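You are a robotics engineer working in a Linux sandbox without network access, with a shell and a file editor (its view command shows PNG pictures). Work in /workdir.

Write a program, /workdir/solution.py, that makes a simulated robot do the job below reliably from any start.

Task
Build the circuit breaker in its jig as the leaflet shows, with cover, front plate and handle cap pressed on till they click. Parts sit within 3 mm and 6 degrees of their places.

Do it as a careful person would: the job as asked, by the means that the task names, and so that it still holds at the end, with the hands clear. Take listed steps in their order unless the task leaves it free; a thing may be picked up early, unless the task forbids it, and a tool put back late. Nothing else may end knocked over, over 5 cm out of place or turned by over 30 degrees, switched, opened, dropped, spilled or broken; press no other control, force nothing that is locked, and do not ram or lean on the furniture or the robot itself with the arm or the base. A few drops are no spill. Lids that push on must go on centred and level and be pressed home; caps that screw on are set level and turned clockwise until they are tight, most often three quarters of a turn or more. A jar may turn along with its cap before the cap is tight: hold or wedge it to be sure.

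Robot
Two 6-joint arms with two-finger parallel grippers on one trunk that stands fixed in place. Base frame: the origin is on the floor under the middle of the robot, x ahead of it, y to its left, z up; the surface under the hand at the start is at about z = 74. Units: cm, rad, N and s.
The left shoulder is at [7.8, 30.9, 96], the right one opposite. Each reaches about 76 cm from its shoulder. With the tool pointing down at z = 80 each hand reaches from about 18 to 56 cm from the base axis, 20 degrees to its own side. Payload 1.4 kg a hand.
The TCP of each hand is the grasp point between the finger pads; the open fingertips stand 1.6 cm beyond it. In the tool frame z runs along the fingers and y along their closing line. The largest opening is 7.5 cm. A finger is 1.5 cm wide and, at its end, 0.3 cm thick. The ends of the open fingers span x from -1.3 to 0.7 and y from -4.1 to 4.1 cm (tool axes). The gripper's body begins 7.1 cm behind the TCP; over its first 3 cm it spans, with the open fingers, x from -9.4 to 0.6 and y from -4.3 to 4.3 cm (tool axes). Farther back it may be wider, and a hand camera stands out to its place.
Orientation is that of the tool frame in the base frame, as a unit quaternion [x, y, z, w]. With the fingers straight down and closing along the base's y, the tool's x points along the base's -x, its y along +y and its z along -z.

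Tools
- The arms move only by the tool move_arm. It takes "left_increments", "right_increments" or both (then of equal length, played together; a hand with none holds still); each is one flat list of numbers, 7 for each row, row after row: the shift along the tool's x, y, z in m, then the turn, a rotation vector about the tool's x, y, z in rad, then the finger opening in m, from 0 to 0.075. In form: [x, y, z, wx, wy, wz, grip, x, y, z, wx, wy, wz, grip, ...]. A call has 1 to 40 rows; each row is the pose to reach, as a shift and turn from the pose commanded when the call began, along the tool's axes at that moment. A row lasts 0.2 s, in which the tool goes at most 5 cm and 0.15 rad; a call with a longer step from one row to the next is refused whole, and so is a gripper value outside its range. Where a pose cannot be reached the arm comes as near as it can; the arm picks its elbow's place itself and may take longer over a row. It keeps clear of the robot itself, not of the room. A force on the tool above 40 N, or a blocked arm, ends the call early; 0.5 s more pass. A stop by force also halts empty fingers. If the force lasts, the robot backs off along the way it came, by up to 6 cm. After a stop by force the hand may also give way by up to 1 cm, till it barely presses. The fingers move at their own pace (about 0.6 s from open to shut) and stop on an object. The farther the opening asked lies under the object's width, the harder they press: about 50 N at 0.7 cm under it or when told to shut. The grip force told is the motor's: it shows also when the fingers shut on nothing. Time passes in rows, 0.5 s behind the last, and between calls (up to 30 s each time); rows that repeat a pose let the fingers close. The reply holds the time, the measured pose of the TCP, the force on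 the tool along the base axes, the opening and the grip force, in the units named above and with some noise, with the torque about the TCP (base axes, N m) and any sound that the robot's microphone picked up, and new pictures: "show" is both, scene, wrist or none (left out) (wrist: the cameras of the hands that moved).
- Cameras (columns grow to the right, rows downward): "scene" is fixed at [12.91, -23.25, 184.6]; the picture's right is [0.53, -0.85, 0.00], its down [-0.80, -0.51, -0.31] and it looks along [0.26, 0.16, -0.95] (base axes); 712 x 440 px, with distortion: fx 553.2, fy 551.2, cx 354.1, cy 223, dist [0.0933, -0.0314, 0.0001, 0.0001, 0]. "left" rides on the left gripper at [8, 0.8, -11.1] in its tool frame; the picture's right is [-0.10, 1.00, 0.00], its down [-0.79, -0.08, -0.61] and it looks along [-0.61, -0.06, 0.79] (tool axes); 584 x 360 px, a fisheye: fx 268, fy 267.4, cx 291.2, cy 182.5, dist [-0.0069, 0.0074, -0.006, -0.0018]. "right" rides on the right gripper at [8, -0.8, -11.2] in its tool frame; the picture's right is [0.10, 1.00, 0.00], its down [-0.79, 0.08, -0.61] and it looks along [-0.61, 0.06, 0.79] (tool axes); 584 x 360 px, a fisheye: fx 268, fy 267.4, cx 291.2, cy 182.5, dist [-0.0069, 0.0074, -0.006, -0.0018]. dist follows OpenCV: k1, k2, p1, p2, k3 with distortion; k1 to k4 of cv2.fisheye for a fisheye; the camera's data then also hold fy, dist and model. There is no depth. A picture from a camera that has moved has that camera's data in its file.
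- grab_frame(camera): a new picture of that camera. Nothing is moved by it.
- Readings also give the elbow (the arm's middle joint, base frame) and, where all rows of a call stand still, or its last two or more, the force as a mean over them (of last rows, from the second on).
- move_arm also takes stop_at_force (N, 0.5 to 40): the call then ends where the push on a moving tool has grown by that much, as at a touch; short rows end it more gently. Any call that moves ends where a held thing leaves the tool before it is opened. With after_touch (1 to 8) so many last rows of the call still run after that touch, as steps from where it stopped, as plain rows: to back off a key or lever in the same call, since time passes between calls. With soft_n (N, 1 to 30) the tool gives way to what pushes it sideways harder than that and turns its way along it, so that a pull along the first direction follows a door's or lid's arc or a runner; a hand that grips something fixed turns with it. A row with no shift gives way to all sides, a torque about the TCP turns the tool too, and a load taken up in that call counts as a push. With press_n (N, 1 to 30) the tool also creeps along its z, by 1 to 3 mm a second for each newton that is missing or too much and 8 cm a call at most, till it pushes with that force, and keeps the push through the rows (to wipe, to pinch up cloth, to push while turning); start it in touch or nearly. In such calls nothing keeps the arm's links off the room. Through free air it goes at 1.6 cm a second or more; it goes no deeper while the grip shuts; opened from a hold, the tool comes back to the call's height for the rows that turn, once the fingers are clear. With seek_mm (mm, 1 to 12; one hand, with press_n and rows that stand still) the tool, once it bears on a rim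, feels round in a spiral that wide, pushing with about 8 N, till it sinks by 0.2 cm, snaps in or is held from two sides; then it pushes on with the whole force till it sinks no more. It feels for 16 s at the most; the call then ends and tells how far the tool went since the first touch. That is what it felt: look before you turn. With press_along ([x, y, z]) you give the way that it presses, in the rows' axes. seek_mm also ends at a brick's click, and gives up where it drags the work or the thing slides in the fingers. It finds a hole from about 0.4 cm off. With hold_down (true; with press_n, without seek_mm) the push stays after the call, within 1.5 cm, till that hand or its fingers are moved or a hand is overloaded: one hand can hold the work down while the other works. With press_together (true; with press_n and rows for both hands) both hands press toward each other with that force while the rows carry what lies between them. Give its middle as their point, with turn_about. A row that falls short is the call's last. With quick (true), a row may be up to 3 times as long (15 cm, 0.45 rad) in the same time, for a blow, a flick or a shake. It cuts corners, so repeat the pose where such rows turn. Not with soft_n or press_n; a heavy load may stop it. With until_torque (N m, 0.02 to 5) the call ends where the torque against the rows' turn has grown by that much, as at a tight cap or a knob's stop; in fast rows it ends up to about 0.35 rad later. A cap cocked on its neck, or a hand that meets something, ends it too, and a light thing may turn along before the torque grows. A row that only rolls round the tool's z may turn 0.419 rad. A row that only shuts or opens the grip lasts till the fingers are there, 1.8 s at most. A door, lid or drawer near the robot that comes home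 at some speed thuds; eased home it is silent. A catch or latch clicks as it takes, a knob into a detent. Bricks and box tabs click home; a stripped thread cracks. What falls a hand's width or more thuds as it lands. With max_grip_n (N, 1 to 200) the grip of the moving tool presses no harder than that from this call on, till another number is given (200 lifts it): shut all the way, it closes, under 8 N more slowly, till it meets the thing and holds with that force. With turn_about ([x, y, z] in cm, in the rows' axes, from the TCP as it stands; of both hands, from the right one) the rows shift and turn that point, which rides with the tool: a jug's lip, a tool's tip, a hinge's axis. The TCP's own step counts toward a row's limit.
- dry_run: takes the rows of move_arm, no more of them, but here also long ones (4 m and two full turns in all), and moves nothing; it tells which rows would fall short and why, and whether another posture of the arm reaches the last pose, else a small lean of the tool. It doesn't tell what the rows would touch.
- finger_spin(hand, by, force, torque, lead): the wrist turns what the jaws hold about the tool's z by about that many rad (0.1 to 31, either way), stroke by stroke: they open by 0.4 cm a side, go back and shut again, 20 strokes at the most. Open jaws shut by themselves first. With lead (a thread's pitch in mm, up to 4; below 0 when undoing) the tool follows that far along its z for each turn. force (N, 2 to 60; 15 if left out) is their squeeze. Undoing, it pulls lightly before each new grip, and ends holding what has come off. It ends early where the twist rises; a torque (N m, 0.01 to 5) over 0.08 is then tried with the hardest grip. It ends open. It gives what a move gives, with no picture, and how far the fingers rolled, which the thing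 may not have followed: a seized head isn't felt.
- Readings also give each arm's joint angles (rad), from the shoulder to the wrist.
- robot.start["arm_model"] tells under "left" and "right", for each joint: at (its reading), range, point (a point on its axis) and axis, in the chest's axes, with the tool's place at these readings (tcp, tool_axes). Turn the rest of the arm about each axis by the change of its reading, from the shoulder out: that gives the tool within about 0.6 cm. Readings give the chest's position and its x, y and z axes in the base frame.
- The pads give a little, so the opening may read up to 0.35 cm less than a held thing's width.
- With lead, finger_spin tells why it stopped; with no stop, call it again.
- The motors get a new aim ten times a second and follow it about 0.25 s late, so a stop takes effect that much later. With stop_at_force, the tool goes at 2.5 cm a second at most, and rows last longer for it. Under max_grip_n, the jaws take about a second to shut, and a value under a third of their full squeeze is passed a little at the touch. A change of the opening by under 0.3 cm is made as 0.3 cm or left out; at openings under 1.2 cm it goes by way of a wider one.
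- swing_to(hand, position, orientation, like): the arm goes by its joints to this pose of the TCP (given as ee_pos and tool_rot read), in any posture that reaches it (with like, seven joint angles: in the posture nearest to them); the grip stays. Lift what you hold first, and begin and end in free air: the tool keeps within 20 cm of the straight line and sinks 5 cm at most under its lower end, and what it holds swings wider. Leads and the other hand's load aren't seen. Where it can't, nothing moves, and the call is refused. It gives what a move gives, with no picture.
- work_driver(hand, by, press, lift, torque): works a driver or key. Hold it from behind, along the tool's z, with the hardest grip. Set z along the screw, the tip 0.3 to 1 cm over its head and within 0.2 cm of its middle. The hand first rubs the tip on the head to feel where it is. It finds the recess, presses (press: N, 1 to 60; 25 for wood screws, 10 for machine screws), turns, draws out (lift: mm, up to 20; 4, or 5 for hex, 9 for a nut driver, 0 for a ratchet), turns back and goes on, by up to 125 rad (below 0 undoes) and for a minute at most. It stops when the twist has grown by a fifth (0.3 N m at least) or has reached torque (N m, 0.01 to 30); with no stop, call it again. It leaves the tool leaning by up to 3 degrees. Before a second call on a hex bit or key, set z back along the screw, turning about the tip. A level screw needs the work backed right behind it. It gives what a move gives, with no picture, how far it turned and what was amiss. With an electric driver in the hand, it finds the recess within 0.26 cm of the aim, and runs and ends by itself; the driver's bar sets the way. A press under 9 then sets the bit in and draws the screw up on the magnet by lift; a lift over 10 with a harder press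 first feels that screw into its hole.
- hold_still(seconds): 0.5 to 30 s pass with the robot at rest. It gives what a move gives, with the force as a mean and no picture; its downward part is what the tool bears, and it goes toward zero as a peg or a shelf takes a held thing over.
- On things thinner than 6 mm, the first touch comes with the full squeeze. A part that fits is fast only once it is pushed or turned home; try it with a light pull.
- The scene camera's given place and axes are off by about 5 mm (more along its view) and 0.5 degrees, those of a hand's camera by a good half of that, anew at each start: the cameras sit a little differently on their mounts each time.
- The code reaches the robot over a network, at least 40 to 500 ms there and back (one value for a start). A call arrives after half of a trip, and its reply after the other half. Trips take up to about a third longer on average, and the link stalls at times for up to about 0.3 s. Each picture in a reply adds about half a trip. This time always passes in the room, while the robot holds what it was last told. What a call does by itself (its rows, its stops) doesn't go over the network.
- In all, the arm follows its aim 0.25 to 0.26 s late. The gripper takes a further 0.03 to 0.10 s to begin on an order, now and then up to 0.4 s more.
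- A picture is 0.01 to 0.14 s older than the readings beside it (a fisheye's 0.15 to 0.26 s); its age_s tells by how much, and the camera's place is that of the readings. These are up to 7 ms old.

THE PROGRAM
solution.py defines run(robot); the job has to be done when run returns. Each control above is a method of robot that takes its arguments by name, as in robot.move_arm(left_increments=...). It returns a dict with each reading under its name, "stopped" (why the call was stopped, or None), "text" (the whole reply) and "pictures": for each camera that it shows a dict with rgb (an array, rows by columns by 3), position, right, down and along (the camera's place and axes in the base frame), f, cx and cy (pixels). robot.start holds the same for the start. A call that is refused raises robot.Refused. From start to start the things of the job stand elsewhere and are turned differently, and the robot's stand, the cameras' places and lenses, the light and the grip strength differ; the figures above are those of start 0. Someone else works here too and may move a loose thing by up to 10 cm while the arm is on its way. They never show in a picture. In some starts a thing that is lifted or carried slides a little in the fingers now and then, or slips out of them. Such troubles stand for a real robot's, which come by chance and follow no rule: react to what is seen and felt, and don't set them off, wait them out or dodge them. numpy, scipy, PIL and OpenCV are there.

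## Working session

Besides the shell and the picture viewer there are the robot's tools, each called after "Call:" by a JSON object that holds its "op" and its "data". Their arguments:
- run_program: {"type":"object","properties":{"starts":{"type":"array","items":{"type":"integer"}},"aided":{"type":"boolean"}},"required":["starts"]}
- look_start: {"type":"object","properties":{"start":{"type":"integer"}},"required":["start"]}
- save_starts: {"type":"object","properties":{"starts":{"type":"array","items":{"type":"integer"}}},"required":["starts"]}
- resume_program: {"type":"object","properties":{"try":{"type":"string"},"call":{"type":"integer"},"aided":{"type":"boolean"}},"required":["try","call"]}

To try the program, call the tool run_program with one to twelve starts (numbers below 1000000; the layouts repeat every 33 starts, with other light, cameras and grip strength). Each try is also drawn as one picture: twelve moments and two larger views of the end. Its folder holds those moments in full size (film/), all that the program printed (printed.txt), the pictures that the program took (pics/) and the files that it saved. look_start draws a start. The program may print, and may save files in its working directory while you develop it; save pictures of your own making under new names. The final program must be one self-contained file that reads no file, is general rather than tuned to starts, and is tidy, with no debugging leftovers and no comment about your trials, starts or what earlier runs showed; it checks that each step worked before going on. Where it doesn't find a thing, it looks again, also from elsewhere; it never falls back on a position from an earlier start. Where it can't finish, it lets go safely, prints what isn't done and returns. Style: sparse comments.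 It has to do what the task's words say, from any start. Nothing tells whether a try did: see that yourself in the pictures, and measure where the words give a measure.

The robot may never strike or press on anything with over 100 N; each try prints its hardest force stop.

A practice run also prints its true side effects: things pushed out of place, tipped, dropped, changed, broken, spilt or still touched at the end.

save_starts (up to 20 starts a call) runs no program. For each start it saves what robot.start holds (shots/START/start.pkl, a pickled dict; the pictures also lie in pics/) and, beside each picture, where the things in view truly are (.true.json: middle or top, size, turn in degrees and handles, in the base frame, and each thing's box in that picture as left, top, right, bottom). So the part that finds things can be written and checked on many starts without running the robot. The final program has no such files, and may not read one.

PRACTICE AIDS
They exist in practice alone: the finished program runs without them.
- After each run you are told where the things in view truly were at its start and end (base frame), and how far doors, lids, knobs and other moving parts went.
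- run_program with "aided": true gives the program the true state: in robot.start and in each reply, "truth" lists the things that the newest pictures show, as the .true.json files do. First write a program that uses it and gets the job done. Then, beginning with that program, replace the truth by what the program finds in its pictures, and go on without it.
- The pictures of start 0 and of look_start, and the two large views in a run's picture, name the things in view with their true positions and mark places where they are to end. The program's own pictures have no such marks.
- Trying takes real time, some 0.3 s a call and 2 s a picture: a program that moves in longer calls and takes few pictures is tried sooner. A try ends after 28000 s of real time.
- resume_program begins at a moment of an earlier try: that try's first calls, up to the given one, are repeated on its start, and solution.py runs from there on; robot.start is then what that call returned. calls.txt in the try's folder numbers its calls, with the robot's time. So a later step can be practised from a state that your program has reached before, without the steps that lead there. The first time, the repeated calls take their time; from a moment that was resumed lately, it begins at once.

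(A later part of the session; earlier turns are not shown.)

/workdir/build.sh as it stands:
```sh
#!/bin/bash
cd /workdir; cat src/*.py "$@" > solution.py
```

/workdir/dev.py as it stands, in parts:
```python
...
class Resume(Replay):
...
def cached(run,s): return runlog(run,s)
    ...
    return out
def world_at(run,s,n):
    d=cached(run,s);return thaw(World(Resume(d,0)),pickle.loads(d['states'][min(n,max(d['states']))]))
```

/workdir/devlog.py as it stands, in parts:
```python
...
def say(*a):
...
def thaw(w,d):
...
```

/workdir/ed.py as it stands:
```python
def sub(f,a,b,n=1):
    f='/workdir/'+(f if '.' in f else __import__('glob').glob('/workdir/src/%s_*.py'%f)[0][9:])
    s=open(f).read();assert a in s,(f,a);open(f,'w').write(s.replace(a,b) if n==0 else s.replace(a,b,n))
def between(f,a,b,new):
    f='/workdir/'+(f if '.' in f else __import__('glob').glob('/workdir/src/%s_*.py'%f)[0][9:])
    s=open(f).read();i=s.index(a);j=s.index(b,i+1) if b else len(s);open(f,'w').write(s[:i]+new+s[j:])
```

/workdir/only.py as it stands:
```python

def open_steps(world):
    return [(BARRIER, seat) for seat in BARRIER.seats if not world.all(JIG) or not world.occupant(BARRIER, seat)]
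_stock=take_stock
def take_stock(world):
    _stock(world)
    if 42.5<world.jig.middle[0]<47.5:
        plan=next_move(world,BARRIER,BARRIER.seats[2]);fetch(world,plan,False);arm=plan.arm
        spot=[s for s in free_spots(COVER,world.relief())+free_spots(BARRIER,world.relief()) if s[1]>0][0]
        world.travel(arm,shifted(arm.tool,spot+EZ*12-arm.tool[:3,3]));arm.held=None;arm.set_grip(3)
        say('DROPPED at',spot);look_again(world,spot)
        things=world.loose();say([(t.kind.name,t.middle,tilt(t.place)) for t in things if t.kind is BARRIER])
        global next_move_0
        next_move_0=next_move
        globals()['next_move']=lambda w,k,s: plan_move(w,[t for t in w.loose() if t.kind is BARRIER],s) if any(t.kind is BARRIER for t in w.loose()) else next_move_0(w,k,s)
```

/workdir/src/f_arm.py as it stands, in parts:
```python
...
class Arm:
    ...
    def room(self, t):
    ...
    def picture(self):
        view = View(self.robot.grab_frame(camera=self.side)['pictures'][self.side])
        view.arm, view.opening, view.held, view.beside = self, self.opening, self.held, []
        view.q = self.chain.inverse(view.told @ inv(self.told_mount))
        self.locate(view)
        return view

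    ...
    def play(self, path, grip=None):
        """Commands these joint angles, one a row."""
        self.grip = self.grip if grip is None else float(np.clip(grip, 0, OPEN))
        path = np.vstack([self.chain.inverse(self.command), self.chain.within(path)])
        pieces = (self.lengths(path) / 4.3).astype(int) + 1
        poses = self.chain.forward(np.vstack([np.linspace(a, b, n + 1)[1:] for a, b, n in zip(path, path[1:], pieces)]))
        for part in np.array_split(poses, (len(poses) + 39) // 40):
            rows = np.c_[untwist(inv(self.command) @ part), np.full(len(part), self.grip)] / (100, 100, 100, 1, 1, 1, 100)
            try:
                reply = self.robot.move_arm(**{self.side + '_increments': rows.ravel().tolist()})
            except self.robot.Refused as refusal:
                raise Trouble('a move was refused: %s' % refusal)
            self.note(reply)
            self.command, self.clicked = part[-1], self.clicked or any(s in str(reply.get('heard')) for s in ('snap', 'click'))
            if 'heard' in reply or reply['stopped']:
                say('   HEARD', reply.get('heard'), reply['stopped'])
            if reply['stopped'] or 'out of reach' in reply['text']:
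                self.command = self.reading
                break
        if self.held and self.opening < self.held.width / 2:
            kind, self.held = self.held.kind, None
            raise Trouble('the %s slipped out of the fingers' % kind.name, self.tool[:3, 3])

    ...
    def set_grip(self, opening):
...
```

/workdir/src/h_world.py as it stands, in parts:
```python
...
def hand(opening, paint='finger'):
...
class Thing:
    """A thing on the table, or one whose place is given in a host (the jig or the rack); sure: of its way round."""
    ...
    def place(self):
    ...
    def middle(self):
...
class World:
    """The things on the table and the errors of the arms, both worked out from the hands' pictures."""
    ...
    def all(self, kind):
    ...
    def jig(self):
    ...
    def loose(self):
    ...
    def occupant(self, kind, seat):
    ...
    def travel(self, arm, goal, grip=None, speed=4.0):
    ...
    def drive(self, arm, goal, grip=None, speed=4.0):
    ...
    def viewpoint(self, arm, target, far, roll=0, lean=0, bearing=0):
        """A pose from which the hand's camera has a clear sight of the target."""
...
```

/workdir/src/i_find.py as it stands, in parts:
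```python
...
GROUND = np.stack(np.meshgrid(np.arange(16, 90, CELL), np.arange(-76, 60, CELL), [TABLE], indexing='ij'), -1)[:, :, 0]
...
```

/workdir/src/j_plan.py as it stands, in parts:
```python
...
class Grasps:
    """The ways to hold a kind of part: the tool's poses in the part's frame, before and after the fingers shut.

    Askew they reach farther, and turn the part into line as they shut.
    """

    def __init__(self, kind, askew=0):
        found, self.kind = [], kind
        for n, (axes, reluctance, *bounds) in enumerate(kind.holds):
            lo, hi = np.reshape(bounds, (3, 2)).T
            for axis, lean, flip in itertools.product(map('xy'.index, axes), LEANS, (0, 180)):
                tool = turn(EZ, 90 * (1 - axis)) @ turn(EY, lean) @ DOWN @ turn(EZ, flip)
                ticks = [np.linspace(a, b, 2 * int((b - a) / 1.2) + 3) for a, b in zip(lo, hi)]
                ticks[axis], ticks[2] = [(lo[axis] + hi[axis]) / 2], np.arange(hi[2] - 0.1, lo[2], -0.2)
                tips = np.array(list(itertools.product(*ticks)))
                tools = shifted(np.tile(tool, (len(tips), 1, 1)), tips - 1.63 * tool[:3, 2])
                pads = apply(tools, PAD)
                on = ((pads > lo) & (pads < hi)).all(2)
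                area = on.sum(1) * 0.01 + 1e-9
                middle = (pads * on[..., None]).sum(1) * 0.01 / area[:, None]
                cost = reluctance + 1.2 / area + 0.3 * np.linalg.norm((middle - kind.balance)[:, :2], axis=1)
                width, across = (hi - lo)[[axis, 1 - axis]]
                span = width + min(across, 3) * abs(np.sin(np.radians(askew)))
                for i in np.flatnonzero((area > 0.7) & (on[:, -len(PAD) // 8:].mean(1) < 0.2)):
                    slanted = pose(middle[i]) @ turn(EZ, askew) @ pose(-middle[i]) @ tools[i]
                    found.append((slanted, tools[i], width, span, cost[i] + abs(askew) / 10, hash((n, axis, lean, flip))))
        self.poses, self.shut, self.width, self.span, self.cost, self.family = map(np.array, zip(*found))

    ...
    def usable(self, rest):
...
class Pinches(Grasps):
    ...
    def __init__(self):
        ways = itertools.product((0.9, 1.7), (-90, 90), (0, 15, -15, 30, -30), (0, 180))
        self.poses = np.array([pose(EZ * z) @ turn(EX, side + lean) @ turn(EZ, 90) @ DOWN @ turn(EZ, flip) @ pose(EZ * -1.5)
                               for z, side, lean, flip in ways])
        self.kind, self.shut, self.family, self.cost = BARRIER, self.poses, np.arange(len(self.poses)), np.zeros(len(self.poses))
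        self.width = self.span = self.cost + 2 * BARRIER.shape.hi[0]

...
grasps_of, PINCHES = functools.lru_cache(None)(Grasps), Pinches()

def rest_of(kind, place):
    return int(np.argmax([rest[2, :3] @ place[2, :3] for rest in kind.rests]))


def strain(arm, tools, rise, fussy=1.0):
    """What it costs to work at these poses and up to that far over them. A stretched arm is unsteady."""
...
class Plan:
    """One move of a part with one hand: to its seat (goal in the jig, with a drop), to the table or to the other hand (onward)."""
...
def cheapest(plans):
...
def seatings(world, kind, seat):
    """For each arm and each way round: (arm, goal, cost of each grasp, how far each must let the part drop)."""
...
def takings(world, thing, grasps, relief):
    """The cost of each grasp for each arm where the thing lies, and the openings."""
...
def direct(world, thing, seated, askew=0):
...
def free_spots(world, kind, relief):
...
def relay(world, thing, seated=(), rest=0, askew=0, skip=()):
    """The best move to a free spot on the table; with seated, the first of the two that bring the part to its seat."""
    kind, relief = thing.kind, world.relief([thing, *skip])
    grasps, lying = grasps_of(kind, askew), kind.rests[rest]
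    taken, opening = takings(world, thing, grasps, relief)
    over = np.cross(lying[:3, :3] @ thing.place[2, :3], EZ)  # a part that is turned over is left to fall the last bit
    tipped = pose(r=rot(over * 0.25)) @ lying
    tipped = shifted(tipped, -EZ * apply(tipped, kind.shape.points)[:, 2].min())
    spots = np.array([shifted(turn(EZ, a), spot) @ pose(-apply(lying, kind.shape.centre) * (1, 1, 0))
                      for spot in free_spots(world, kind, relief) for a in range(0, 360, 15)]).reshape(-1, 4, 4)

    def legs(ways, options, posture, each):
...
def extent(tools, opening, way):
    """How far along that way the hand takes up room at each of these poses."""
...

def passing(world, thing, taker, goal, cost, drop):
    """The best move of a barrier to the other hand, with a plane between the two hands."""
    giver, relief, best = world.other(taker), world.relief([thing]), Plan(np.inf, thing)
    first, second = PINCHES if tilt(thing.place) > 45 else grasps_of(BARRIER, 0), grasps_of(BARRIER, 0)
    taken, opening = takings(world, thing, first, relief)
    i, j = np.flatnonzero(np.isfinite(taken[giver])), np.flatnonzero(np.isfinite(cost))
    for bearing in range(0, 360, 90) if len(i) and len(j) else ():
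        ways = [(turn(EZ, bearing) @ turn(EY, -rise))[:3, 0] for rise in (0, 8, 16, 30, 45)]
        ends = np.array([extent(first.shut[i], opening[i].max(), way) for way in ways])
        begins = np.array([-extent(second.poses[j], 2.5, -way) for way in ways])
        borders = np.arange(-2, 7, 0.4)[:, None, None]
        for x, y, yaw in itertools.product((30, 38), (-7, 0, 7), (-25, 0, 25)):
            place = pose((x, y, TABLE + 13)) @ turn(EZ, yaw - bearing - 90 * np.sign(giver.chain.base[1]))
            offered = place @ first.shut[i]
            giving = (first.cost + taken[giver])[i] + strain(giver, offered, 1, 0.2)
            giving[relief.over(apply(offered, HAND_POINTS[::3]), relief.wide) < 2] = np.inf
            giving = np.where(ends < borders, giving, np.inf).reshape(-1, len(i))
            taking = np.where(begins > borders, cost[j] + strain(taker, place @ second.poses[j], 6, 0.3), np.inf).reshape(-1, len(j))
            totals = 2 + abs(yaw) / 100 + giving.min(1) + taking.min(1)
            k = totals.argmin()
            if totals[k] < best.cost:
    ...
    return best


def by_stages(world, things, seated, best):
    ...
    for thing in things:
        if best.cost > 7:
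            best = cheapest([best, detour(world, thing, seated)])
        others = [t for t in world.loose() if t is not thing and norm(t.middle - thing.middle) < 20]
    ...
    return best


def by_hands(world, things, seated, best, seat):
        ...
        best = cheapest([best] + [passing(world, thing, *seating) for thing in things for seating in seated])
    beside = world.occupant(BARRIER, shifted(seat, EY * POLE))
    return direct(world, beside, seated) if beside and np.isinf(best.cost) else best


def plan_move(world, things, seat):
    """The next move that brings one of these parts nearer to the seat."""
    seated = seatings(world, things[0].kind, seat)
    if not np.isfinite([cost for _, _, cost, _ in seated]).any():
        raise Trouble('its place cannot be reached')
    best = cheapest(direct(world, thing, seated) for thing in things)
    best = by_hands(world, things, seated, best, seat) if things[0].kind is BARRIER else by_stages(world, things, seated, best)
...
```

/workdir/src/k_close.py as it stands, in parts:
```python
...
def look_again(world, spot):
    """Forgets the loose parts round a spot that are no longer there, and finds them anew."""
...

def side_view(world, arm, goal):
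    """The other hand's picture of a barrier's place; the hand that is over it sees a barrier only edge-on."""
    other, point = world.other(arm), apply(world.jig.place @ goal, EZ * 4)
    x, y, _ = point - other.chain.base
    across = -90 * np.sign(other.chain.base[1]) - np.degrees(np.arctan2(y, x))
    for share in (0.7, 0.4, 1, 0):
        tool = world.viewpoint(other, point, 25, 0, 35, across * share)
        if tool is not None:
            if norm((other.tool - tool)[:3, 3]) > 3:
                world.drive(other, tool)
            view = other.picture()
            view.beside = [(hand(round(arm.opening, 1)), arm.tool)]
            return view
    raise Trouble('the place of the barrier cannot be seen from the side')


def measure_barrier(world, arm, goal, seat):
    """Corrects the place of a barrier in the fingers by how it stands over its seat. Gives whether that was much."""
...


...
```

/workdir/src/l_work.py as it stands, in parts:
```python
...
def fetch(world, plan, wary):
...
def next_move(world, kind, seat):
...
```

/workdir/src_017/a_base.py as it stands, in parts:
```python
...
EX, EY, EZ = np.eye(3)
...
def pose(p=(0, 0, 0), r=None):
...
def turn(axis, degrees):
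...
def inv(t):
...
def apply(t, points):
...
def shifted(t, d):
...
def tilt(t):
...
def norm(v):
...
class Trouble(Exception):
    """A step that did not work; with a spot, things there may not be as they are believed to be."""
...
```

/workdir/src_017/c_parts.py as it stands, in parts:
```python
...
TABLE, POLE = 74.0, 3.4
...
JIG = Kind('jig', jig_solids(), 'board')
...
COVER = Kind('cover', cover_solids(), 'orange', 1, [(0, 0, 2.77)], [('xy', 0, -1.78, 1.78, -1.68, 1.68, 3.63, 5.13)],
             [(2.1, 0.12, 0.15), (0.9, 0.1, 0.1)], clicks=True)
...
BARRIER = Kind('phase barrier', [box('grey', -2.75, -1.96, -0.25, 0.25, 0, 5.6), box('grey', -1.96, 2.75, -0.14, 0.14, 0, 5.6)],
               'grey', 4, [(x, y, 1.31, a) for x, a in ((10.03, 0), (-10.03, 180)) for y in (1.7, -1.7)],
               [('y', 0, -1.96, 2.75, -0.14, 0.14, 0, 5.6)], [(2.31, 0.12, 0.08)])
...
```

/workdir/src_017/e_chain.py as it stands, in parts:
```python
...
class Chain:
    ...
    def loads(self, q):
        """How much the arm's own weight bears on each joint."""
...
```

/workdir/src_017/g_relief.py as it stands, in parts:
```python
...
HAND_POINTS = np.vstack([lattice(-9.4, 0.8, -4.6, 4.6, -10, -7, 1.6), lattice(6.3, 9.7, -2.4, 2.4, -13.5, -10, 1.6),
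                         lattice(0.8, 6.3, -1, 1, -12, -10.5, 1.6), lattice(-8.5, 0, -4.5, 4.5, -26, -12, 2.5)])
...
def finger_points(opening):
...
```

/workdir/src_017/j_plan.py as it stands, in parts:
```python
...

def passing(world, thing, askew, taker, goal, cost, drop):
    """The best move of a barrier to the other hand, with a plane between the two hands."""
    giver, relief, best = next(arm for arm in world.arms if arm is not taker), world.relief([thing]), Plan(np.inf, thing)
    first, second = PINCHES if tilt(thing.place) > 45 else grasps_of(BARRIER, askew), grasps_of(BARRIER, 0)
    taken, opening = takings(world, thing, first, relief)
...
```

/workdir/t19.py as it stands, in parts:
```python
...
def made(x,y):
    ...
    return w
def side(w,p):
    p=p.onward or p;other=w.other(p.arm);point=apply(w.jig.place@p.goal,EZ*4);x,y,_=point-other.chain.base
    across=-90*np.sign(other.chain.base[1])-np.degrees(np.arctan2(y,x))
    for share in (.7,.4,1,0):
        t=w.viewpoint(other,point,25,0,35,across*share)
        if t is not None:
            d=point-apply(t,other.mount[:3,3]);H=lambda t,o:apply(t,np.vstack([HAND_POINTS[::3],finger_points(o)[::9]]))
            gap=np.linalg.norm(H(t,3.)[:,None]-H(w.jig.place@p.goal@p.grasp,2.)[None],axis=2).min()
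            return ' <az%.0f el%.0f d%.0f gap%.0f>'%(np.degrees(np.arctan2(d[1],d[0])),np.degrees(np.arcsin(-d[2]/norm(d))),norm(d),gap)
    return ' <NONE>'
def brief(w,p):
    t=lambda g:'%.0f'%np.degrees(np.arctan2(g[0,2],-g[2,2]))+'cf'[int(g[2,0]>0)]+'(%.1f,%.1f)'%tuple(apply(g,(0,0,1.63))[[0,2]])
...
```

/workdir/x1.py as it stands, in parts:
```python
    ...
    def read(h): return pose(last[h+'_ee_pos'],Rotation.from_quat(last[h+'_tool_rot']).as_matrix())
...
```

```bash
cd /workdir && python - <<'E'
from ed import *
sub('j','''    Askew they reach farther, and turn the part into line as they shut.
''','''    Askew they reach farther: as they shut they turn the part into line, or tilt a barrier in its slot.
''')
sub('j','''                    slanted = pose(middle[i]) @ turn(EZ, askew) @ pose(-middle[i]) @ tools[i]
''','''                    about, pivot = (EX, pose(EZ * 0.75)) if kind is BARRIER else (EZ, pose(middle[i]))
                    slanted = pivot @ turn(about, askew) @ inv(pivot) @ tools[i]
''')
sub('j','def passing(world, thing, taker, goal, cost, drop):','def passing(world, thing, askew, taker, goal, cost, drop):')
sub('j','else grasps_of(BARRIER, 0), grasps_of','else grasps_of(BARRIER, askew), grasps_of')
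between('j','''    if best.cost > 7:
        best = cheapest([best] + [passing''','    beside =','''    for askew, enough in ((0, 7), (4, 13), (-4, 13), (7, 20), (-7, 20)):
        if best.cost > enough:
            best = cheapest([best] + [direct(world, thing, seated, askew) for thing in things])
        if best.cost > enough:
            best = cheapest([best] + [passing(world, thing, askew, *seating) for thing in things for seating in seated])
''')
between('k','def side_view','def measure_barrier','''def side_view(world, arm, goal):
    """The other hand's picture of a barrier's place; the hand that is over it sees a barrier only edge-on."""
    other, point = world.other(arm), apply(world.jig.place @ goal, EZ * 4)
    (x, y, _), way = point - other.chain.base, -EY * np.sign(other.chain.base[1])
    across = 90 * way[1] - np.degrees(np.arctan2(y, x))
    for far, roll, share in itertools.product((26, 31, 36), (0, 60, -60, 110, -110), (0.7, 0.4, 1)):
        tool = world.viewpoint(other, point, far, roll, 40, across * share)
        if tool is not None and extent(tool[None], other.grip, way) + extent(arm.tool[None], arm.grip, -way) < -1:
            if norm((other.tool - tool)[:3, 3]) > 3:
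                world.drive(other, tool)
            view = other.picture()
            view.beside = [(hand(round(arm.opening, 1)), arm.tool)]
            return view
    raise Trouble('the place of the barrier cannot be seen from the side')


''')
between('t19.py','def side','def brief','''def side(w,p):
    p=p.onward or p;other=w.other(p.arm);point=apply(w.jig.place@p.goal,EZ*4);x,y,_=point-other.chain.base
    way=-EY*np.sign(other.chain.base[1]);across=90*way[1]-np.degrees(np.arctan2(y,x));mine=shifted(w.jig.place@p.goal@p.grasp,EZ*3.5)
    for far,roll,share in itertools.product((26, 31, 36), (0,), (0.7, 0.4, 1)):
        t=w.viewpoint(other,point,far,roll,35,across*share)
        if t is not None and extent(t[None],3.,way)+extent(mine[None],.2,-way)<-1:
            d=point-apply(t,other.mount[:3,3]);H=lambda t,o:apply(t,np.vstack([HAND_POINTS[::3],finger_points(o)[::9]]))
            gap=np.linalg.norm(H(t,3.)[:,None]-H(mine,2.)[None],axis=2).min()
            return ' <az%.0f el%.0f d%.0f gap%.0f>'%(np.degrees(np.arctan2(d[1],d[0])),np.degrees(np.arcsin(-d[2]/norm(d))),norm(d),gap)
    return ' <NONE>'
''')
E
OMP_NUM_THREADS=1 python t19.py
```

```text
45 -5 l35c(-0.8,3.3)=3.3 <az90 el27 d31 gap8> | l40c(-0.8,3.7)=4.7 <az90 el27 d31 gap8> | l0c(0.4,3.5)=0.6 <az90 el37 d31 gap5> | l-10c(-0.2,3.5)=0.7 <az90 el37 d31 gap5> 8s
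45 -15 r35c(-0.8,3.3)=3.1 <az-90 el17 d26 gap6> | r40c(-0.8,3.7)=4.0 <az-90 el17 d26 gap6> | l-10f(1.0,3.5)=1.9 <az90 el37 d31 gap5> | l-20f(-0.8,4.1)=2.0 <az90 el37 d31 gap5> 6s
50 -10 l-50f(1.6,2.1)>40c(-0.8,3.7)@38,7,90=8.3 <az-90 el7 d26 gap8> | l-50f(1.6,2.1)>40c(-0.8,3.7)@38,7,90=8.3 <az-90 el7 d26 gap8> | l-20c(-0.2,3.5)=1.3 <az90 el37 d31 gap5> | l-30c(-0.2,3.7)=2.2 <az90 el37 d31 gap5> 27s
40 -20 r20c(-0.2,3.5)=1.2 <az-90 el27 d26 gap4> | r20c(-0.8,3.5)=1.8 <az-90 el17 d26 gap6> | l-20f(-0.8,4.1)=1.9 <az90 el37 d31 gap5> | r0c(0.4,3.5)=0.5 <az-90 el37 d31 gap5> | l-20f(-0.8,4.1)=1.9 <az90 el37 d31 gap5> 21s
50 -20 r35c(-0.8,3.3)=3.3 <az-76 el17 d26 gap5> | r40c(-0.8,3.7)=4.6 <az-76 el17 d26 gap5> | l-30f(1.6,3.3)=3.9 <az90 el37 d31 gap7> | l-45f(1.6,2.7)=7.3 <az90 el37 d31 gap7> 8s
45 -10 r45c(-0.8,4.9)=5.9 <az-90 el27 d26 gap4> | l-50f(1.6,2.1)>40c(-0.8,3.7)@38,7,90=8.3 <az-90 el17 d26 gap6> | l-10c(-0.2,3.5)=0.8 <az90 el37 d31 gap5> | l-20c(-0.2,3.5)=1.3 <az90 el37 d31 gap5> 17s
40 -10 r40c(-0.2,3.7)=3.5 <az-90 el37 d31 gap6> | r40c(-0.8,3.7)=4.3 <az-90 el37 d31 gap5> | l0c(0.4,3.5)=0.6 <az90 el37 d31 gap5> | l-10c(-0.2,3.5)=0.8 <az90 el37 d31 gap5> 7s
55 -5 l-40f(1.6,2.1)>45c(-1.4,4.9)@38,7,90=10.1 <az-72 el17 d26 gap5> | l-45c(2.2,2.7)>45c(-1.4,4.9)@30,0,90=10.1 <az-73 el17 d26 gap5> | l-20c(-0.2,3.5)=1.7 <az90 el37 d31 gap5> | l-20c(2.2,3.3)=4.3 <az90 el37 d36 gap7> 17s
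56.5 -6 l-40f(1.6,2.1)>45c(-1.4,4.7)@38,7,90=11.1 <az-72 el17 d26 gap5> | l-45c(2.2,2.7)>45c(-1.4,4.9)@30,0,90=10.9 <az-73 el17 d26 gap5> | l-20c(-0.2,3.5)=4.7 <az90 el37 d31 gap5> | r-10c(-0.2,3.5)=0.7 <az-90 el37 d31 gap5> | it cannot be taken hold of where it lies 14s
40 -15 r30c(-0.2,3.7)=2.1 <az-90 el27 d26 gap4> | r35c(-0.2,3.9)=2.7 <az-90 el27 d26 gap4> | l-10f(-0.8,3.7)=1.0 <az90 el37 d31 gap5> | l-20f(-1.4,4.1)=1.4 <az90 el37 d31 gap5> 7s
40 -5 l30c(-0.2,3.7)=2.1 <az90 el37 d31 gap5> | l35c(-0.8,3.3)=2.9 <az90 el37 d31 gap5> | l0c(0.4,3.5)=0.6 <az90 el37 d31 gap5> | l0c(0.4,3.5)=0.6 <az90 el37 d31 gap5> 7s
50 -5 l45c(-0.8,4.9)=6.2 <az71 el37 d36 gap7> | l-50f(1.6,2.1)>40c(-0.8,3.7)@38,7,90=8.3 <az-90 el7 d26 gap8> | l-10c(-0.2,3.5)=0.7 <az90 el37 d31 gap5> | l-20c(-0.2,3.5)=1.2 <az90 el37 d31 gap5> 17s
50 -15 r45c(-0.8,4.9)=5.9 <az-75 el17 d26 gap5> | l-50f(1.6,2.1)>40c(-0.8,3.7)@38,7,90=8.3 <az-75 el17 d26 gap5> | l-35c(-0.8,3.9)=2.8 <az90 el37 d31 gap5> | l-30f(1.6,3.3)=3.4 <az90 el37 d31 gap7> 14s
```

```bash
cd /workdir && python - <<'E'
from ed import *
sub('k','''    for far, roll, share in itertools.product((26, 31, 36), (0, 60, -60, 110, -110), (0.7, 0.4, 1)):
        tool = world.viewpoint(other, point, far, roll, 40, across * share)''','''    for far, share in itertools.product((26, 31, 36), (0.7, 0.4, 1)):
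        tool = world.viewpoint(other, point, far, 0, 35, across * share)''')
sub('c',"[(x, y, 1.31, a) for x, a in ((10.03, 0), (-10.03, 180)) for y in (1.7, -1.7)]","[(10.03, -1.7, 1.31), (10.03, 1.7, 1.31), (-10.03, 1.7, 1.31, 180), (-10.03, -1.7, 1.31, 180)]")
sub('dev.py',"def world_at(run,s,n):\n    d=cached(run,s);return thaw(World(Resume(d,0)),pickle.loads(d['states'][min(n,max(d['states']))]))","""def world_at(run,s,n):
    d=cached(run,s);w=thaw(World(Resume(d,0)),pickle.loads(d['states'][min(n,max(d['states']))]))
    if w.inland is None and w.all(JIG): w.inland=np.maximum(GROUND[...,0]-w.jig.middle[0]+20,0)
    return w""")
E
sed -n 1,25p runs/017_start9/say.txt | cut -c1-200; ./py <<'E'
w=world_at(17,9,49)
t=[t for t in w.loose() if t.kind is BARRIER][0];print(t.place.round(2),rest_of(BARRIER,t.place),[r[2,:3] for r in BARRIER.rests])
relief=w.relief([t]);taken,op=takings(w,t,PINCHES,relief)
for a in w.arms: print(a.side,taken[a])
print(PINCHES.usable(rest_of(BARRIER,t.place)))
tools=t.place@PINCHES.poses
print(w.arms[0].room(tools)); print(relief.gap(shifted(tools,EZ*.6),6.4))
E
```

```text
36    rehearsed [ 0.19 -0.11  0.07]
37    sight 0.60+0.82 [0.18 0.04 0.12] -0.1
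38    at [ 0.04 -0.06  0.05] [-0.06 -0.22 -0.1 ] [0.1 0.1 0.9]
39    grip 0.18 of 0.28
40    held 0.53 [-0.03 -0.01 -0.02] [ 0.03  0.02 -0.02] bias 0.09
42 DROPPED at [49. 45. 74.]
48    still there? splitter pack [37.32 38.43 75.97] 1.65
48    still there? fixed contact [59.95 34.66 75.66] 1.40
48    looked again; missing []
48 [('phase barrier', array([52.1 , 49.53, 74.2 ]), np.float64(90.0))]
48 MARK phase barrier 0
48 TROUBLE it cannot be taken hold of where it lies
48 MARK phase barrier 1
54    still there? fixed contact [59.98 34.67 75.66] 1.29
54    still there? phase barrier [52.1  49.53 74.2 ] 2.26
54    looked again; missing []
54 TROUBLE it cannot be taken hold of where it lies
54 MARK phase barrier 2
60    still there? fixed contact [60.03 34.66 75.66] 1.30
60    still there? phase barrier [52.16 49.51 74.2 ] 2.27
60    looked again; missing []
60 TROUBLE it cannot be taken hold of where it lies
60 MARK phase barrier 3
66    still there? fixed contact [60.04 34.64 75.66] 1.31
66    still there? phase barrier [52.18 49.37 74.2 ] 2.26
[[-1.    0.02 -0.02 52.16]
 [ 0.02 -0.   -1.   52.33]
 [-0.02 -1.    0.   74.2 ]
 [ 0.    0.    0.    1.  ]] 4 [array([0., 0., 1.]), array([1., 0., 0.]), array([-0.,  0., -1.]), array([-0.02,  1.  ,  0.  ]), array([-0.02, -1.  ,  0.  ]), array([-1.,  0.,  0.])]
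left [ inf  inf  inf  inf  inf  inf  inf  inf  inf  inf 0.72  inf  inf  inf 0.55 0.41  inf  inf 0.83 0.73  inf  inf  inf  inf  inf  inf  inf  inf  inf  inf 0.62 1.74  inf
  inf 0.53 0.39  inf  inf 0.82 0.72]
right [inf inf inf inf inf inf inf inf inf inf inf inf inf inf inf inf inf inf inf inf inf inf inf inf inf inf inf inf inf inf inf inf inf inf inf inf inf inf inf inf]
[False False False False False False False False False False  True  True  True  True  True  True  True  True  True  True False False False False False False False False
 False False  True  True  True  True  True  True  True  True  True  True]
[-1.01 -1.05 -0.93 -0.98 -1.11 -1.14 -0.86 -0.92 -1.23 -1.27  0.06  0.08 -0.04 -0.3   0.14  0.5  -0.3  -0.3   0.2   0.72 -1.01 -1.05 -0.94 -0.98 -1.11 -1.14 -0.88 -0.93
 -1.23 -1.27  0.08  0.15 -0.03 -0.3   0.16  0.53 -0.3  -0.3   0.22  0.74]
[-27.39 -27.39 -28.66 -27.8  -26.46 -28.66 -27.96 -26.7  -23.71 -27.96   0.59   0.59   0.43   0.42   0.42   0.43   0.29   0.27   0.27   0.29 -27.39 -27.39 -28.66 -27.8
 -26.46 -28.66 -27.96 -26.82 -23.71 -27.96   0.59   0.59   0.43   0.42   0.42   0.43   0.29   0.27   0.27   0.29]
```

```bash
cd /workdir && grep -l slipped runs/*/say.txt; cat > t23.py <<'E'
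from t19 import *
def trial(w,t,seat):
    seated=seatings(w,BARRIER,seat);out=[]
    for s in seated:
        p=passing(w,t,0,*s)
        out.append('%s %s'%(s[0].side,'-' if np.isinf(p.cost) else 'lean%.0f z%.1f %s>'%(np.degrees(np.arcsin(p.grasp[2,2])),apply(p.grasp,(0,0,1.5))[2],'camup' if p.grasp[2,0]>0 else 'camdown')+brief(w,p)))
    return out
if __name__=='__main__':
  for jx,jy in ((45,-5),(50,-15)):
    for (x,y) in ((40,12),(42,-30)):
      for r in (3,4):
        for yaw in (0,90,200):
            w=made(jx,jy);t=Thing(BARRIER,pose((x,y,74))@turn(EZ,yaw)@BARRIER.rests[r]);w.things.append(t)
            print(jx,jy,x,y,r,yaw,[trial(w,t,s) for s in BARRIER.seats[::2]],flush=True)
E
OMP_NUM_THREADS=1 timeout 500 python t23.py
```

```text
runs/015_start15/say.txt
runs/015_start5/say.txt
runs/016_start38/say.txt
45 -5 40 12 3 0 [['left -', 'right -'], ['left -', 'right -']]
45 -5 40 12 3 90 [['left -', 'right -'], ['left -', 'right -']]
45 -5 40 12 3 200 [['left -', 'right -'], ['left -', 'right -']]
45 -5 40 12 4 0 [['left -', 'right -'], ['left -', 'right -']]
45 -5 40 12 4 90 [['left -', 'right -'], ['left -', 'right -']]
45 -5 40 12 4 200 [['left -', 'right -'], ['left -', 'right -']]
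45 -5 42 -30 3 0 [['left -', 'right -'], ['left -', 'right -']]
45 -5 42 -30 3 90 [['left -', 'right -'], ['left -', 'right -']]
45 -5 42 -30 3 200 [['left -', 'right -'], ['left -', 'right -']]
45 -5 42 -30 4 0 [['left -', 'right -'], ['left -', 'right -']]
45 -5 42 -30 4 90 [['left -', 'right -'], ['left -', 'right -']]
45 -5 42 -30 4 200 [['left -', 'right -'], ['left -', 'right -']]
50 -15 40 12 3 0 [['left -', 'right -'], ['left -', 'right -']]
50 -15 40 12 3 90 [['left -', 'right -'], ['left -', 'right -']]
50 -15 40 12 3 200 [['left -', 'right -'], ['left -', 'right -']]
50 -15 40 12 4 0 [['left -', 'right -'], ['left -', 'right -']]
50 -15 40 12 4 90 [['left -', 'right -'], ['left -', 'right -']]
50 -15 40 12 4 200 [['left -', 'right -'], ['left -', 'right -']]
50 -15 42 -30 3 0 [['left -', 'right -'], ['left -', 'right -']]
50 -15 42 -30 3 90 [['left -', 'right -'], ['left -', 'right -']]
50 -15 42 -30 3 200 [['left -', 'right -'], ['left -', 'right -']]
50 -15 42 -30 4 0 [['left -', 'right -'], ['left -', 'right -']]
50 -15 42 -30 4 90 [['left -', 'right -'], ['left -', 'right -']]
50 -15 42 -30 4 200 [['left -', 'right -'], ['left -', 'right -']]
```

```bash
cd /workdir && grep -B6 -A6 slipped runs/016_start38/say.txt runs/015_start15/say.txt runs/015_start5/say.txt | cut -c6-200 | head -70; OMP_NUM_THREADS=1 python - <<'E'
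from t19 import *
w=made(45,-5);t=Thing(BARRIER,pose((40,12,74))@BARRIER.rests[3]);w.things.append(t)
giver,taker=w.arms;relief=w.relief([t]);taken,op=takings(w,t,PINCHES,relief);i=np.flatnonzero(np.isfinite(taken[giver]))
second=grasps_of(BARRIER,0)
for seat in BARRIER.seats[::2]:
  _,goal,cost,drop=seatings(w,BARRIER,seat)[1];j=np.flatnonzero(np.isfinite(cost));print('seat',len(j))
  for bearing in (90,270):
    for rise in (0,16,30,45,55,65):
        way=(turn(EZ,bearing)@turn(EY,-rise))[:3,0]
        e=extent(PINCHES.shut[i],5.5,way);b=-extent(second.poses[j],2.5,-way)
        print(bearing,rise,e.round(1),b.max().round(1))
for k in i: g=PINCHES.poses[k];print(k,g[:3,2],g[:3,0],[ [strain(giver,pose((x,y,z))@turn(EZ,yaw)@g,1,.2).round(1) for yaw in range(-180,180,45)] for x,y,z in ((34,0,90),)])
E
```

```text
016_start38/say.txt-167    rehearsed [0.03 0.05 0.24]
016_start38/say.txt-168    sight 0.98+0.94 [-0.05  0.22  0.01] 0.2
016_start38/say.txt-169    at [-0.08 -0.1   0.13] [ 0.06  0.02 -0.07] [-0.9 -0.4  0.7]
016_start38/say.txt-170    grip 2.52 of 2.58
016_start38/say.txt-171    held 0.81 [-0.06  0.02  0.04] [-0.01  0.24  0.04] bias -0.05
016_start38/say.txt-172    HEARD None stopped in row 5 (right hand): the held thing left the tool; the commanded pose is now the measured one
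016_start38/say.txt:172 TROUBLE the splitter pack slipped out of the fingers
016_start38/say.txt-172 MARK splitter pack 1
016_start38/say.txt-179    still there? contact crossbar [32.   -4.9  75.25] 1.81
016_start38/say.txt-179    looked again; missing []
016_start38/say.txt-179 splitter pack [ 4.7 -3.4  1.8] spli [38. -2.] Ly40/36>[41. -6.]=4.4
016_start38/say.txt-181    rehearsed [ 0.22 -0.27  0.48]
016_start38/say.txt-182    sight 0.71+0.90 [ 0.08 -0.07  0.01] 0.1

015_start15/say.txt-224 MARK fixed contact 0
015_start15/say.txt-224 fixed contact [ 5.16 -3.4   1.31] fixe [44. 28.] Lx0/0>[38.  6.]=2.5
015_start15/say.txt-228    sight 1.07+0.82 [-0.206 -0.268  0.147] -0.9
015_start15/say.txt-229    at [ 0.106  0.063 -0.103] [-0.214 -0.234 -0.046] [-0.3  0.6  1.2]
015_start15/say.txt-230    grip 1.42 of 1.48
015_start15/say.txt-231    held 0.85 [0.039 0.069 0.053] [-0.034 -0.251 -0.155] bias 0.10
015_start15/say.txt:232 TROUBLE the fixed contact slipped out of the fingers
015_start15/say.txt-238    still there? handle cap [38.373 25.418 75.09 ] 1.55
015_start15/say.txt-238    looked again; missing []
015_start15/say.txt-238 MARK fixed contact 1
015_start15/say.txt-238 fixed contact [ 5.16 -3.4   1.31] fixe [41. 26.] Lx0/0>[51. 38.]=5.0
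015_start15/say.txt-241    sight 0.93+0.73 [ 0.094 -0.319 -0.081] -0.4
015_start15/say.txt-242    at [ 0.032 -0.106 -0.056] [ 0.221 -0.175 -0.051] [1.3 0.2 1. ]

015_start5/say.txt-302    examine toggle mechanism [15.508 14.369]
015_start5/say.txt-302 toggle mechanism [-0.28  0.    1.31] togg [28. 20.] Ry20/20=1.5
015_start5/say.txt-306    sight 0.80+0.70 [-0.062 -0.032  0.193] 0.0
015_start5/say.txt-307    at [-0.321 -0.185 -0.48 ] [ 0.049 -0.608 -0.005] [-0.6  0.3  1.4]
015_start5/say.txt-308    grip 2.91 of 2.96
015_start5/say.txt-309    held 0.64 [-0.205  0.027  0.053] [-0.217  0.04   0.166] bias 0.49
015_start5/say.txt:310 TROUBLE the toggle mechanism slipped out of the fingers
015_start5/say.txt-317    looked again; missing []
015_start5/say.txt-317 MARK toggle mechanism 3
015_start5/say.txt-319    sight 1.08+0.82 [-0.136  0.009  0.202] -0.3
015_start5/say.txt-319    sight 0.99+0.76 [-0.138  0.088  0.226] -0.3
015_start5/say.txt-319    examine toggle mechanism [15.208 14.017]
015_start5/say.txt-319 toggle mechanism [-0.28  0.    1.31] togg [28. 19.] Ry20/20=1.4
seat 187
90 0 [28.7 28.7 27.8 30.  25.  28.7 28.7 27.8 30.  25.  29.3] -5.8
90 16 [27.9 30.2 25.  29.4 20.6 28.1 30.4 25.2 29.6 20.8 26.9] -2.1
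90 30 [25.5 29.7 21.1 27.1 17.6 25.9 30.1 21.5 27.5 18.  23.2] 0.5
90 45 [21.3 27.3 17.7 22.9 15.1 21.8 27.9 18.3 23.5 15.7 17.7] 1.7
90 55 [18.5 24.7 16.2 19.3 12.9 19.1 25.3 16.8 20.  13.6 13.5] 2.5
90 65 [17.1 21.3 14.2 15.2 10.7 17.9 22.1 14.9 15.9 11.4 11.4] 3.1
270 0 [0.6 0.6 0.8 0.8 0.9 0.6 0.6 0.8 0.8 0.9 0.9] -5.8
270 16 [1.  1.1 0.9 0.9 1.  1.3 1.3 1.1 1.1 1.3 1.2] -2.1
270 30 [1.4 1.4 1.2 1.2 1.1 1.8 1.8 1.6 1.6 1.5 1.5] 0.5
270 45 [1.7 2.5 1.6 1.6 1.4 2.2 3.  2.1 2.1 2.  2. ] 1.7
270 55 [3.3 4.8 1.7 1.8 1.6 3.9 5.4 2.4 2.4 2.3 2.3] 2.5
270 65 [5.9 6.9 2.1 3.8 1.8 6.7 7.7 2.8 4.5 2.5 2.5] 3.1
seat 463
90 0 [28.7 28.7 27.8 30.  25.  28.7 28.7 27.8 30.  25.  29.3] -5.8
90 16 [27.9 30.2 25.  29.4 20.6 28.1 30.4 25.2 29.6 20.8 26.9] -1.9
90 30 [25.5 29.7 21.1 27.1 17.6 25.9 30.1 21.5 27.5 18.  23.2] 0.6
90 45 [21.3 27.3 17.7 22.9 15.1 21.8 27.9 18.3 23.5 15.7 17.7] 1.9
90 55 [18.5 24.7 16.2 19.3 12.9 19.1 25.3 16.8 20.  13.6 13.5] 2.7
90 65 [17.1 21.3 14.2 15.2 10.7 17.9 22.1 14.9 15.9 11.4 11.4] 3.4
270 0 [0.6 0.6 0.8 0.8 0.9 0.6 0.6 0.8 0.8 0.9 0.9] -5.8
270 16 [1.  1.1 0.9 0.9 1.  1.3 1.3 1.1 1.1 1.3 1.2] -1.9
270 30 [1.4 1.4 1.2 1.2 1.1 1.8 1.8 1.6 1.6 1.5 1.5] 0.6
270 45 [1.7 2.5 1.6 1.6 1.4 2.2 3.  2.1 2.1 2.  2. ] 1.9
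270 55 [3.3 4.8 1.7 1.8 1.6 3.9 5.4 2.4 2.4 2.3 2.3] 2.7
270 65 [5.9 6.9 2.1 3.8 1.8 6.7 7.7 2.8 4.5 2.5 2.5] 3.4
0 [ 0. -1. -0.] [-0. -0.  1.] [[np.float64(inf), np.float64(inf), np.float64(inf), np.float64(inf), np.float64(inf), np.float64(inf), np.float64(inf), np.float64(inf)]]
1 [ 0. -1. -0.] [-0.  0. -1.] [[np.float64(inf), np.float64(inf), np.float64(inf), np.float64(inf), np.float64(3.6), np.float64(inf), np.float64(3.4), np.float64(inf)]]
4 [ 0.   -0.97  0.26] [-0.    0.26  0.97] [[np.float64(inf), np.float64(inf), np.float64(inf), np.float64(inf), np.float64(inf), np.float64(inf), np.float64(inf), np.float64(inf)]]
5 [ 0.   -0.97  0.26] [-0.   -0.26 -0.97] [[np.float64(inf), np.float64(inf), np.float64(inf), np.float64(inf), np.float64(inf), np.float64(inf), np.float64(inf), np.float64(inf)]]
8 [ 0.   -0.87  0.5 ] [-0.    0.5   0.87] [[np.float64(inf), np.float64(inf), np.float64(inf), np.float64(inf), np.float64(inf), np.float64(inf), np.float64(inf), np.float64(inf)]]
20 [ 0. -1. -0.] [-0. -0.  1.] [[np.float64(inf), np.float64(inf), np.float64(inf), np.float64(inf), np.float64(inf), np.float64(inf), np.float64(inf), np.float64(inf)]]
21 [ 0. -1. -0.] [-0.  0. -1.] [[np.float64(inf), np.float64(inf), np.float64(inf), np.float64(inf), np.float64(3.4), np.float64(inf), np.float64(3.3), np.float64(inf)]]
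24 [ 0.   -0.97  0.26] [-0.    0.26  0.97] [[np.float64(inf), np.float64(inf), np.float64(inf), np.float64(inf), np.float64(inf), np.float64(inf), np.float64(inf), np.float64(inf)]]
25 [ 0.   -0.97  0.26] [-0.   -0.26 -0.97] [[np.float64(inf), np.float64(inf), np.float64(inf), np.float64(inf), np.float64(inf), np.float64(inf), np.float64(inf), np.float64(inf)]]
28 [ 0.   -0.87  0.5 ] [-0.    0.5   0.87] [[np.float64(inf), np.float64(inf), np.float64(inf), np.float64(inf), np.float64(inf), np.float64(inf), np.float64(inf), np.float64(inf)]]
29 [ 0.   -0.87  0.5 ] [-0.   -0.5  -0.87] [[np.float64(inf), np.float64(inf), np.float64(inf), np.float64(inf), np.float64(inf), np.float64(inf), np.float64(inf), np.float64(inf)]]
```

```bash
cd /workdir && python - <<'E'
from ed import *
sub('j',"itertools.product((0.9, 1.7), (-90, 90), (0, 15, -15, 30, -30), (0, 180))","itertools.product((0.7, 1.3), (-90, 90), (0, 15, -15, 30, -30), (0, 180))")
between('j','def passing','            place = pose((x, y, TABLE + 13))','''def passing(world, thing, askew, taker, goal, cost, drop):
    """The best move of a barrier to the other hand, with a plane between the two hands."""
    giver, relief, best, flat = world.other(taker), world.relief([thing]), Plan(np.inf, thing), tilt(thing.place) > 45
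    first, second = PINCHES if flat else grasps_of(BARRIER, askew), grasps_of(BARRIER, 0)
    taken, opening = takings(world, thing, first, relief)
    i, j = np.flatnonzero(np.isfinite(taken[giver])), np.flatnonzero(np.isfinite(cost))
    meetings = list(itertools.product((30, 38, 46), (-7, 0, 7), range(-90, 91, 30) if flat else (-25, 0, 25)))
    for bearing in range(0, 360, 90) if len(i) and len(j) else ():
        ways = [(turn(EZ, bearing) @ turn(EY, -rise))[:3, 0] for rise in (0, 8, 16, 30, 40, 45)]
        ends = np.array([extent(first.shut[i], opening[i].max(), way) for way in ways]) - 0.8 * flat
        begins = np.array([-extent(second.poses[j], 2.5, -way) for way in ways])
        borders = np.arange(-2, 7, 0.2)[:, None, None]
        for x, y, yaw in meetings if (ends.min(1) < begins.max(1)).any() else ():
''')
E
OMP_NUM_THREADS=1 timeout 550 python t23.py
```

```text
45 -5 40 12 3 0 [['left -', 'right lean-0 z0.7 camdown>l0c(0.0,0.7)>30c(-0.2,4.3)@46,-7,0=7.3'], ['left -', 'right lean-0 z0.7 camdown>l0c(0.0,0.7)>10f(0.4,4.1)@46,-7,90=7.4']]
45 -5 40 12 3 90 [['left -', 'right lean-0 z0.7 camdown>l0c(0.0,0.7)>30c(-0.2,4.3)@46,-7,0=7.3'], ['left -', 'right lean-0 z0.7 camdown>l0c(0.0,0.7)>10f(0.4,4.1)@46,-7,90=7.4']]
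45 -5 40 12 3 200 [['left -', 'right -'], ['left -', 'right lean-15 z0.7 camup>l0f(0.0,0.7)>10f(-0.2,5.1)@30,-7,-30=6.3']]
45 -5 40 12 4 0 [['left -', 'right -'], ['left -', 'right lean-0 z0.7 camdown>l0c(0.0,0.7)>-10c(-0.2,4.1)@38,-7,-180=6.6']]
45 -5 40 12 4 90 [['left -', 'right -'], ['left -', 'right lean-15 z0.7 camup>l0f(0.0,0.7)>10f(0.4,5.1)@30,-7,150=6.9']]
45 -5 40 12 4 200 [['left -', 'right -'], ['left -', 'right lean-0 z0.7 camdown>l0c(0.0,0.7)>-10c(-0.2,4.1)@38,-7,-180=6.4']]
45 -5 42 -30 3 0 [['left -', 'right -'], ['left lean-0 z0.7 camdown>r0c(0.0,0.7)>-30c(-0.8,4.3)@46,0,-180=7.4', 'right -']]
45 -5 42 -30 3 90 [['left -', 'right -'], ['left lean-0 z0.7 camdown>r0c(0.0,0.7)>-30c(-0.8,4.3)@46,0,-180=7.3', 'right -']]
45 -5 42 -30 3 200 [['left -', 'right -'], ['left lean-0 z0.7 camdown>r0c(0.0,0.7)>-30c(-0.8,4.3)@46,0,-180=7.4', 'right -']]
45 -5 42 -30 4 0 [['left lean-0 z0.7 camdown>r0c(0.0,0.7)>40c(-1.4,4.3)@46,0,0=9.6', 'right -'], ['left lean-0 z0.7 camdown>r0c(0.0,0.7)>10f(1.6,4.1)@46,7,-90=8.3', 'right -']]
45 -5 42 -30 4 90 [['left -', 'right -'], ['left -', 'right -']]
45 -5 42 -30 4 200 [['left lean-0 z0.7 camdown>r0c(0.0,0.7)>40c(-1.4,4.3)@46,0,0=9.6', 'right -'], ['left lean-0 z0.7 camdown>r0c(0.0,0.7)>10f(1.6,4.1)@46,7,-90=8.3', 'right -']]
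50 -15 40 12 3 0 [['left -', 'right lean-0 z0.7 camdown>l0c(0.0,0.7)>30c(-0.2,4.3)@46,-7,0=7.3'], ['left -', 'right lean-0 z0.7 camdown>l0c(0.0,0.7)>10f(0.4,4.1)@46,-7,90=7.4']]
50 -15 40 12 3 90 [['left -', 'right -'], ['left -', 'right -']]
50 -15 40 12 3 200 [['left -', 'right -'], ['left -', 'right lean-15 z0.7 camup>l0f(0.0,0.7)>10f(-0.2,5.1)@30,-7,-30=6.3']]
50 -15 40 12 4 0 [['left -', 'right -'], ['left -', 'right lean-15 z0.7 camup>l0f(0.0,0.7)>10f(0.4,5.1)@30,-7,150=6.9']]
50 -15 40 12 4 90 [['left -', 'right -'], ['left -', 'right lean-15 z0.7 camup>l0f(0.0,0.7)>10f(0.4,5.1)@30,-7,150=6.9']]
50 -15 40 12 4 200 [['left -', 'right -'], ['left -', 'right lean-0 z0.7 camdown>l0c(0.0,0.7)>-10c(-0.2,4.1)@38,-7,-180=6.4']]
50 -15 42 -30 3 0 [['left -', 'right -'], ['left lean-0 z0.7 camdown>r0c(0.0,0.7)>-35c(-0.2,4.3)@46,7,-180=7.9', 'right -']]
50 -15 42 -30 3 90 [['left -', 'right -'], ['left lean-0 z0.7 camdown>r0c(0.0,0.7)>-35c(-0.2,4.3)@46,7,-180=7.9', 'right -']]
50 -15 42 -30 3 200 [['left -', 'right -'], ['left lean-0 z0.7 camdown>r0c(0.0,0.7)>-35c(-0.2,4.3)@46,7,-180=8.0', 'right -']]
50 -15 42 -30 4 0 [['left -', 'right -'], ['left -', 'right -']]
50 -15 42 -30 4 90 [['left -', 'right -'], ['left -', 'right -']]
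50 -15 42 -30 4 200 [['left -', 'right -'], ['left -', 'right -']]
```

```bash
cd /workdir && python - <<'E'
from ed import *
sub('j','''def rest_of(kind, place):''','''def lies_flat(thing):
    return thing.kind is BARRIER and tilt(thing.place) > 45


def rest_of(kind, place):''')
sub('j','world.relief([thing]), Plan(np.inf, thing), tilt(thing.place) > 45','world.relief([thing]), Plan(np.inf, thing), lies_flat(thing)')
sub('j','grasps, lying = grasps_of(kind, askew), kind.rests[rest]','grasps, lying = PINCHES if lies_flat(thing) else grasps_of(kind, askew), kind.rests[rest]')
between('j','    beside = world.occupant','def plan_move','''    beside = world.occupant(BARRIER, shifted(seat, EY * POLE))
    if beside and np.isinf(best.cost):
        best = direct(world, beside, seated)
    for thing in filter(lies_flat, things):
        if np.isinf(best.cost):
            best = relay(world, thing, rest=rest_of(BARRIER, thing.place))
    return best


''')
sub('f',"if self.held and self.opening < self.held.width / 2:","if self.held and (self.opening < self.held.width / 2 or 'left the tool' in str(reply['stopped'])):")
open('only.py','w').write('''
def open_steps(world):
    return [(BARRIER, seat) for seat in BARRIER.seats if not world.all(JIG) or not world.occupant(BARRIER, seat)]
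_stock=take_stock
def take_stock(world):
    _stock(world)
    if 42.5<world.jig.middle[0]<47.5:
        plan=next_move(world,BARRIER,BARRIER.seats[2]);fetch(world,plan,False);arm=plan.arm
        spot=[s for s in free_spots(world,COVER,world.relief())+free_spots(world,BARRIER,world.relief()) if 0<s[1]<40][0]
        world.travel(arm,shifted(arm.tool,spot+EZ*12-arm.tool[:3,3]));arm.held=None;arm.set_grip(3)
        say('DROPPED at',spot);look_again(world,spot)
        things=world.loose();say([(t.kind.name,t.middle,tilt(t.place)) for t in things if t.kind is BARRIER])
''')
E
cat > t24.py <<'E'
from t19 import *
for jx,jy in ((45,-5),(50,-15),(40,-20)):
  for (x,y,r,yaw) in ((40,12,3,90),(42,-30,4,0),(52,40,4,90),(35,35,3,200)):
    w=made(jx,jy);w.things=[t for t in w.things if t.kind is not BARRIER]+[Thing(BARRIER,s,w.jig) for s in BARRIER.seats[:3]]
    w.things.append(Thing(BARRIER,pose((x,y,74))@turn(EZ,yaw)@BARRIER.rests[r]));o=[];t0=time.time()
    for _ in range(8):
        if not open_steps(w): break
        seat=open_steps(w)[0][1]
        try: p=plan_move(w,[t for t in w.all(BARRIER) if t.host is not w.jig],seat)
        except Trouble as e: o.append(str(e));break
        o.append(brief(w,p)+('' if (p.onward or p).drop is not None else ' to %s'%p.goal[:2,3].round()));w.things.remove(p.thing)
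        w.things.append(Thing(BARRIER,seat,w.jig) if (p.onward or p).drop is not None else Thing(BARRIER,p.goal))
    print(jx,jy,x,y,r,' | '.join(o),'%.0fs'%(time.time()-t0),flush=True)
E
OMP_NUM_THREADS=1 timeout 570 python t24.py
```

```text
45 -5 40 12 3 l0c(0.0,0.7)>10f(0.4,4.1)@46,-7,90=7.3 2s
45 -5 42 -30 4 r0c(0.0,0.7)>10f(2.8,4.1)@46,7,-90=11.5 1s
45 -5 52 40 4 l0f(0.0,0.7)>10f(0.4,5.1)@30,-7,150=6.8 1s
45 -5 35 35 3 l0f(0.0,0.7)>10f(-0.2,5.1)@30,-7,-30=6.3 1s
50 -15 40 12 3 l0c(0.0,0.7)>10f(0.4,4.1)@46,-7,90=7.3 1s
50 -15 42 -30 4 r0c(0.4,3.5)=0.6 | r0c(0.0,1.3)=1.3 to [42. -2.] | l0f(0.0,0.7)>10f(0.4,5.1)@30,-7,150=6.9 11s
50 -15 52 40 4 l0f(0.0,0.7)>10f(0.4,5.1)@30,-7,150=6.9 1s
50 -15 35 35 3 l0f(0.0,0.7)>10f(-0.2,5.1)@30,-7,-30=6.3 1s
40 -20 40 12 3 r0c(0.4,3.5)=0.5 | it cannot be taken hold of where it lies 1s
40 -20 42 -30 4 r0c(0.4,3.5)=0.5 | r0f(0.0,0.7)=1.3 to [ 40. -38.] | r0f(0.0,0.7)=1.3 to [45. -2.] | r0c(0.0,0.7)=1.3 to [ 39. -33.] | r0c(0.0,0.7)=1.3 to [32.  2.] | l0c(0.0,0.7)>-10c(-0.2,4.1)@38,-7,-180=6.7 8s
40 -20 52 40 4 l0f(0.0,0.7)>10f(0.4,5.1)@30,-7,150=6.8 0s
40 -20 35 35 3 l0f(0.0,0.7)>10f(-0.2,5.1)@30,-7,-30=6.2 0s
```

```bash
cd /workdir && ./build.sh only.py devlog.py && python -c "import ast;ast.parse(open('solution.py').read())"
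```

```text
(no output)
```

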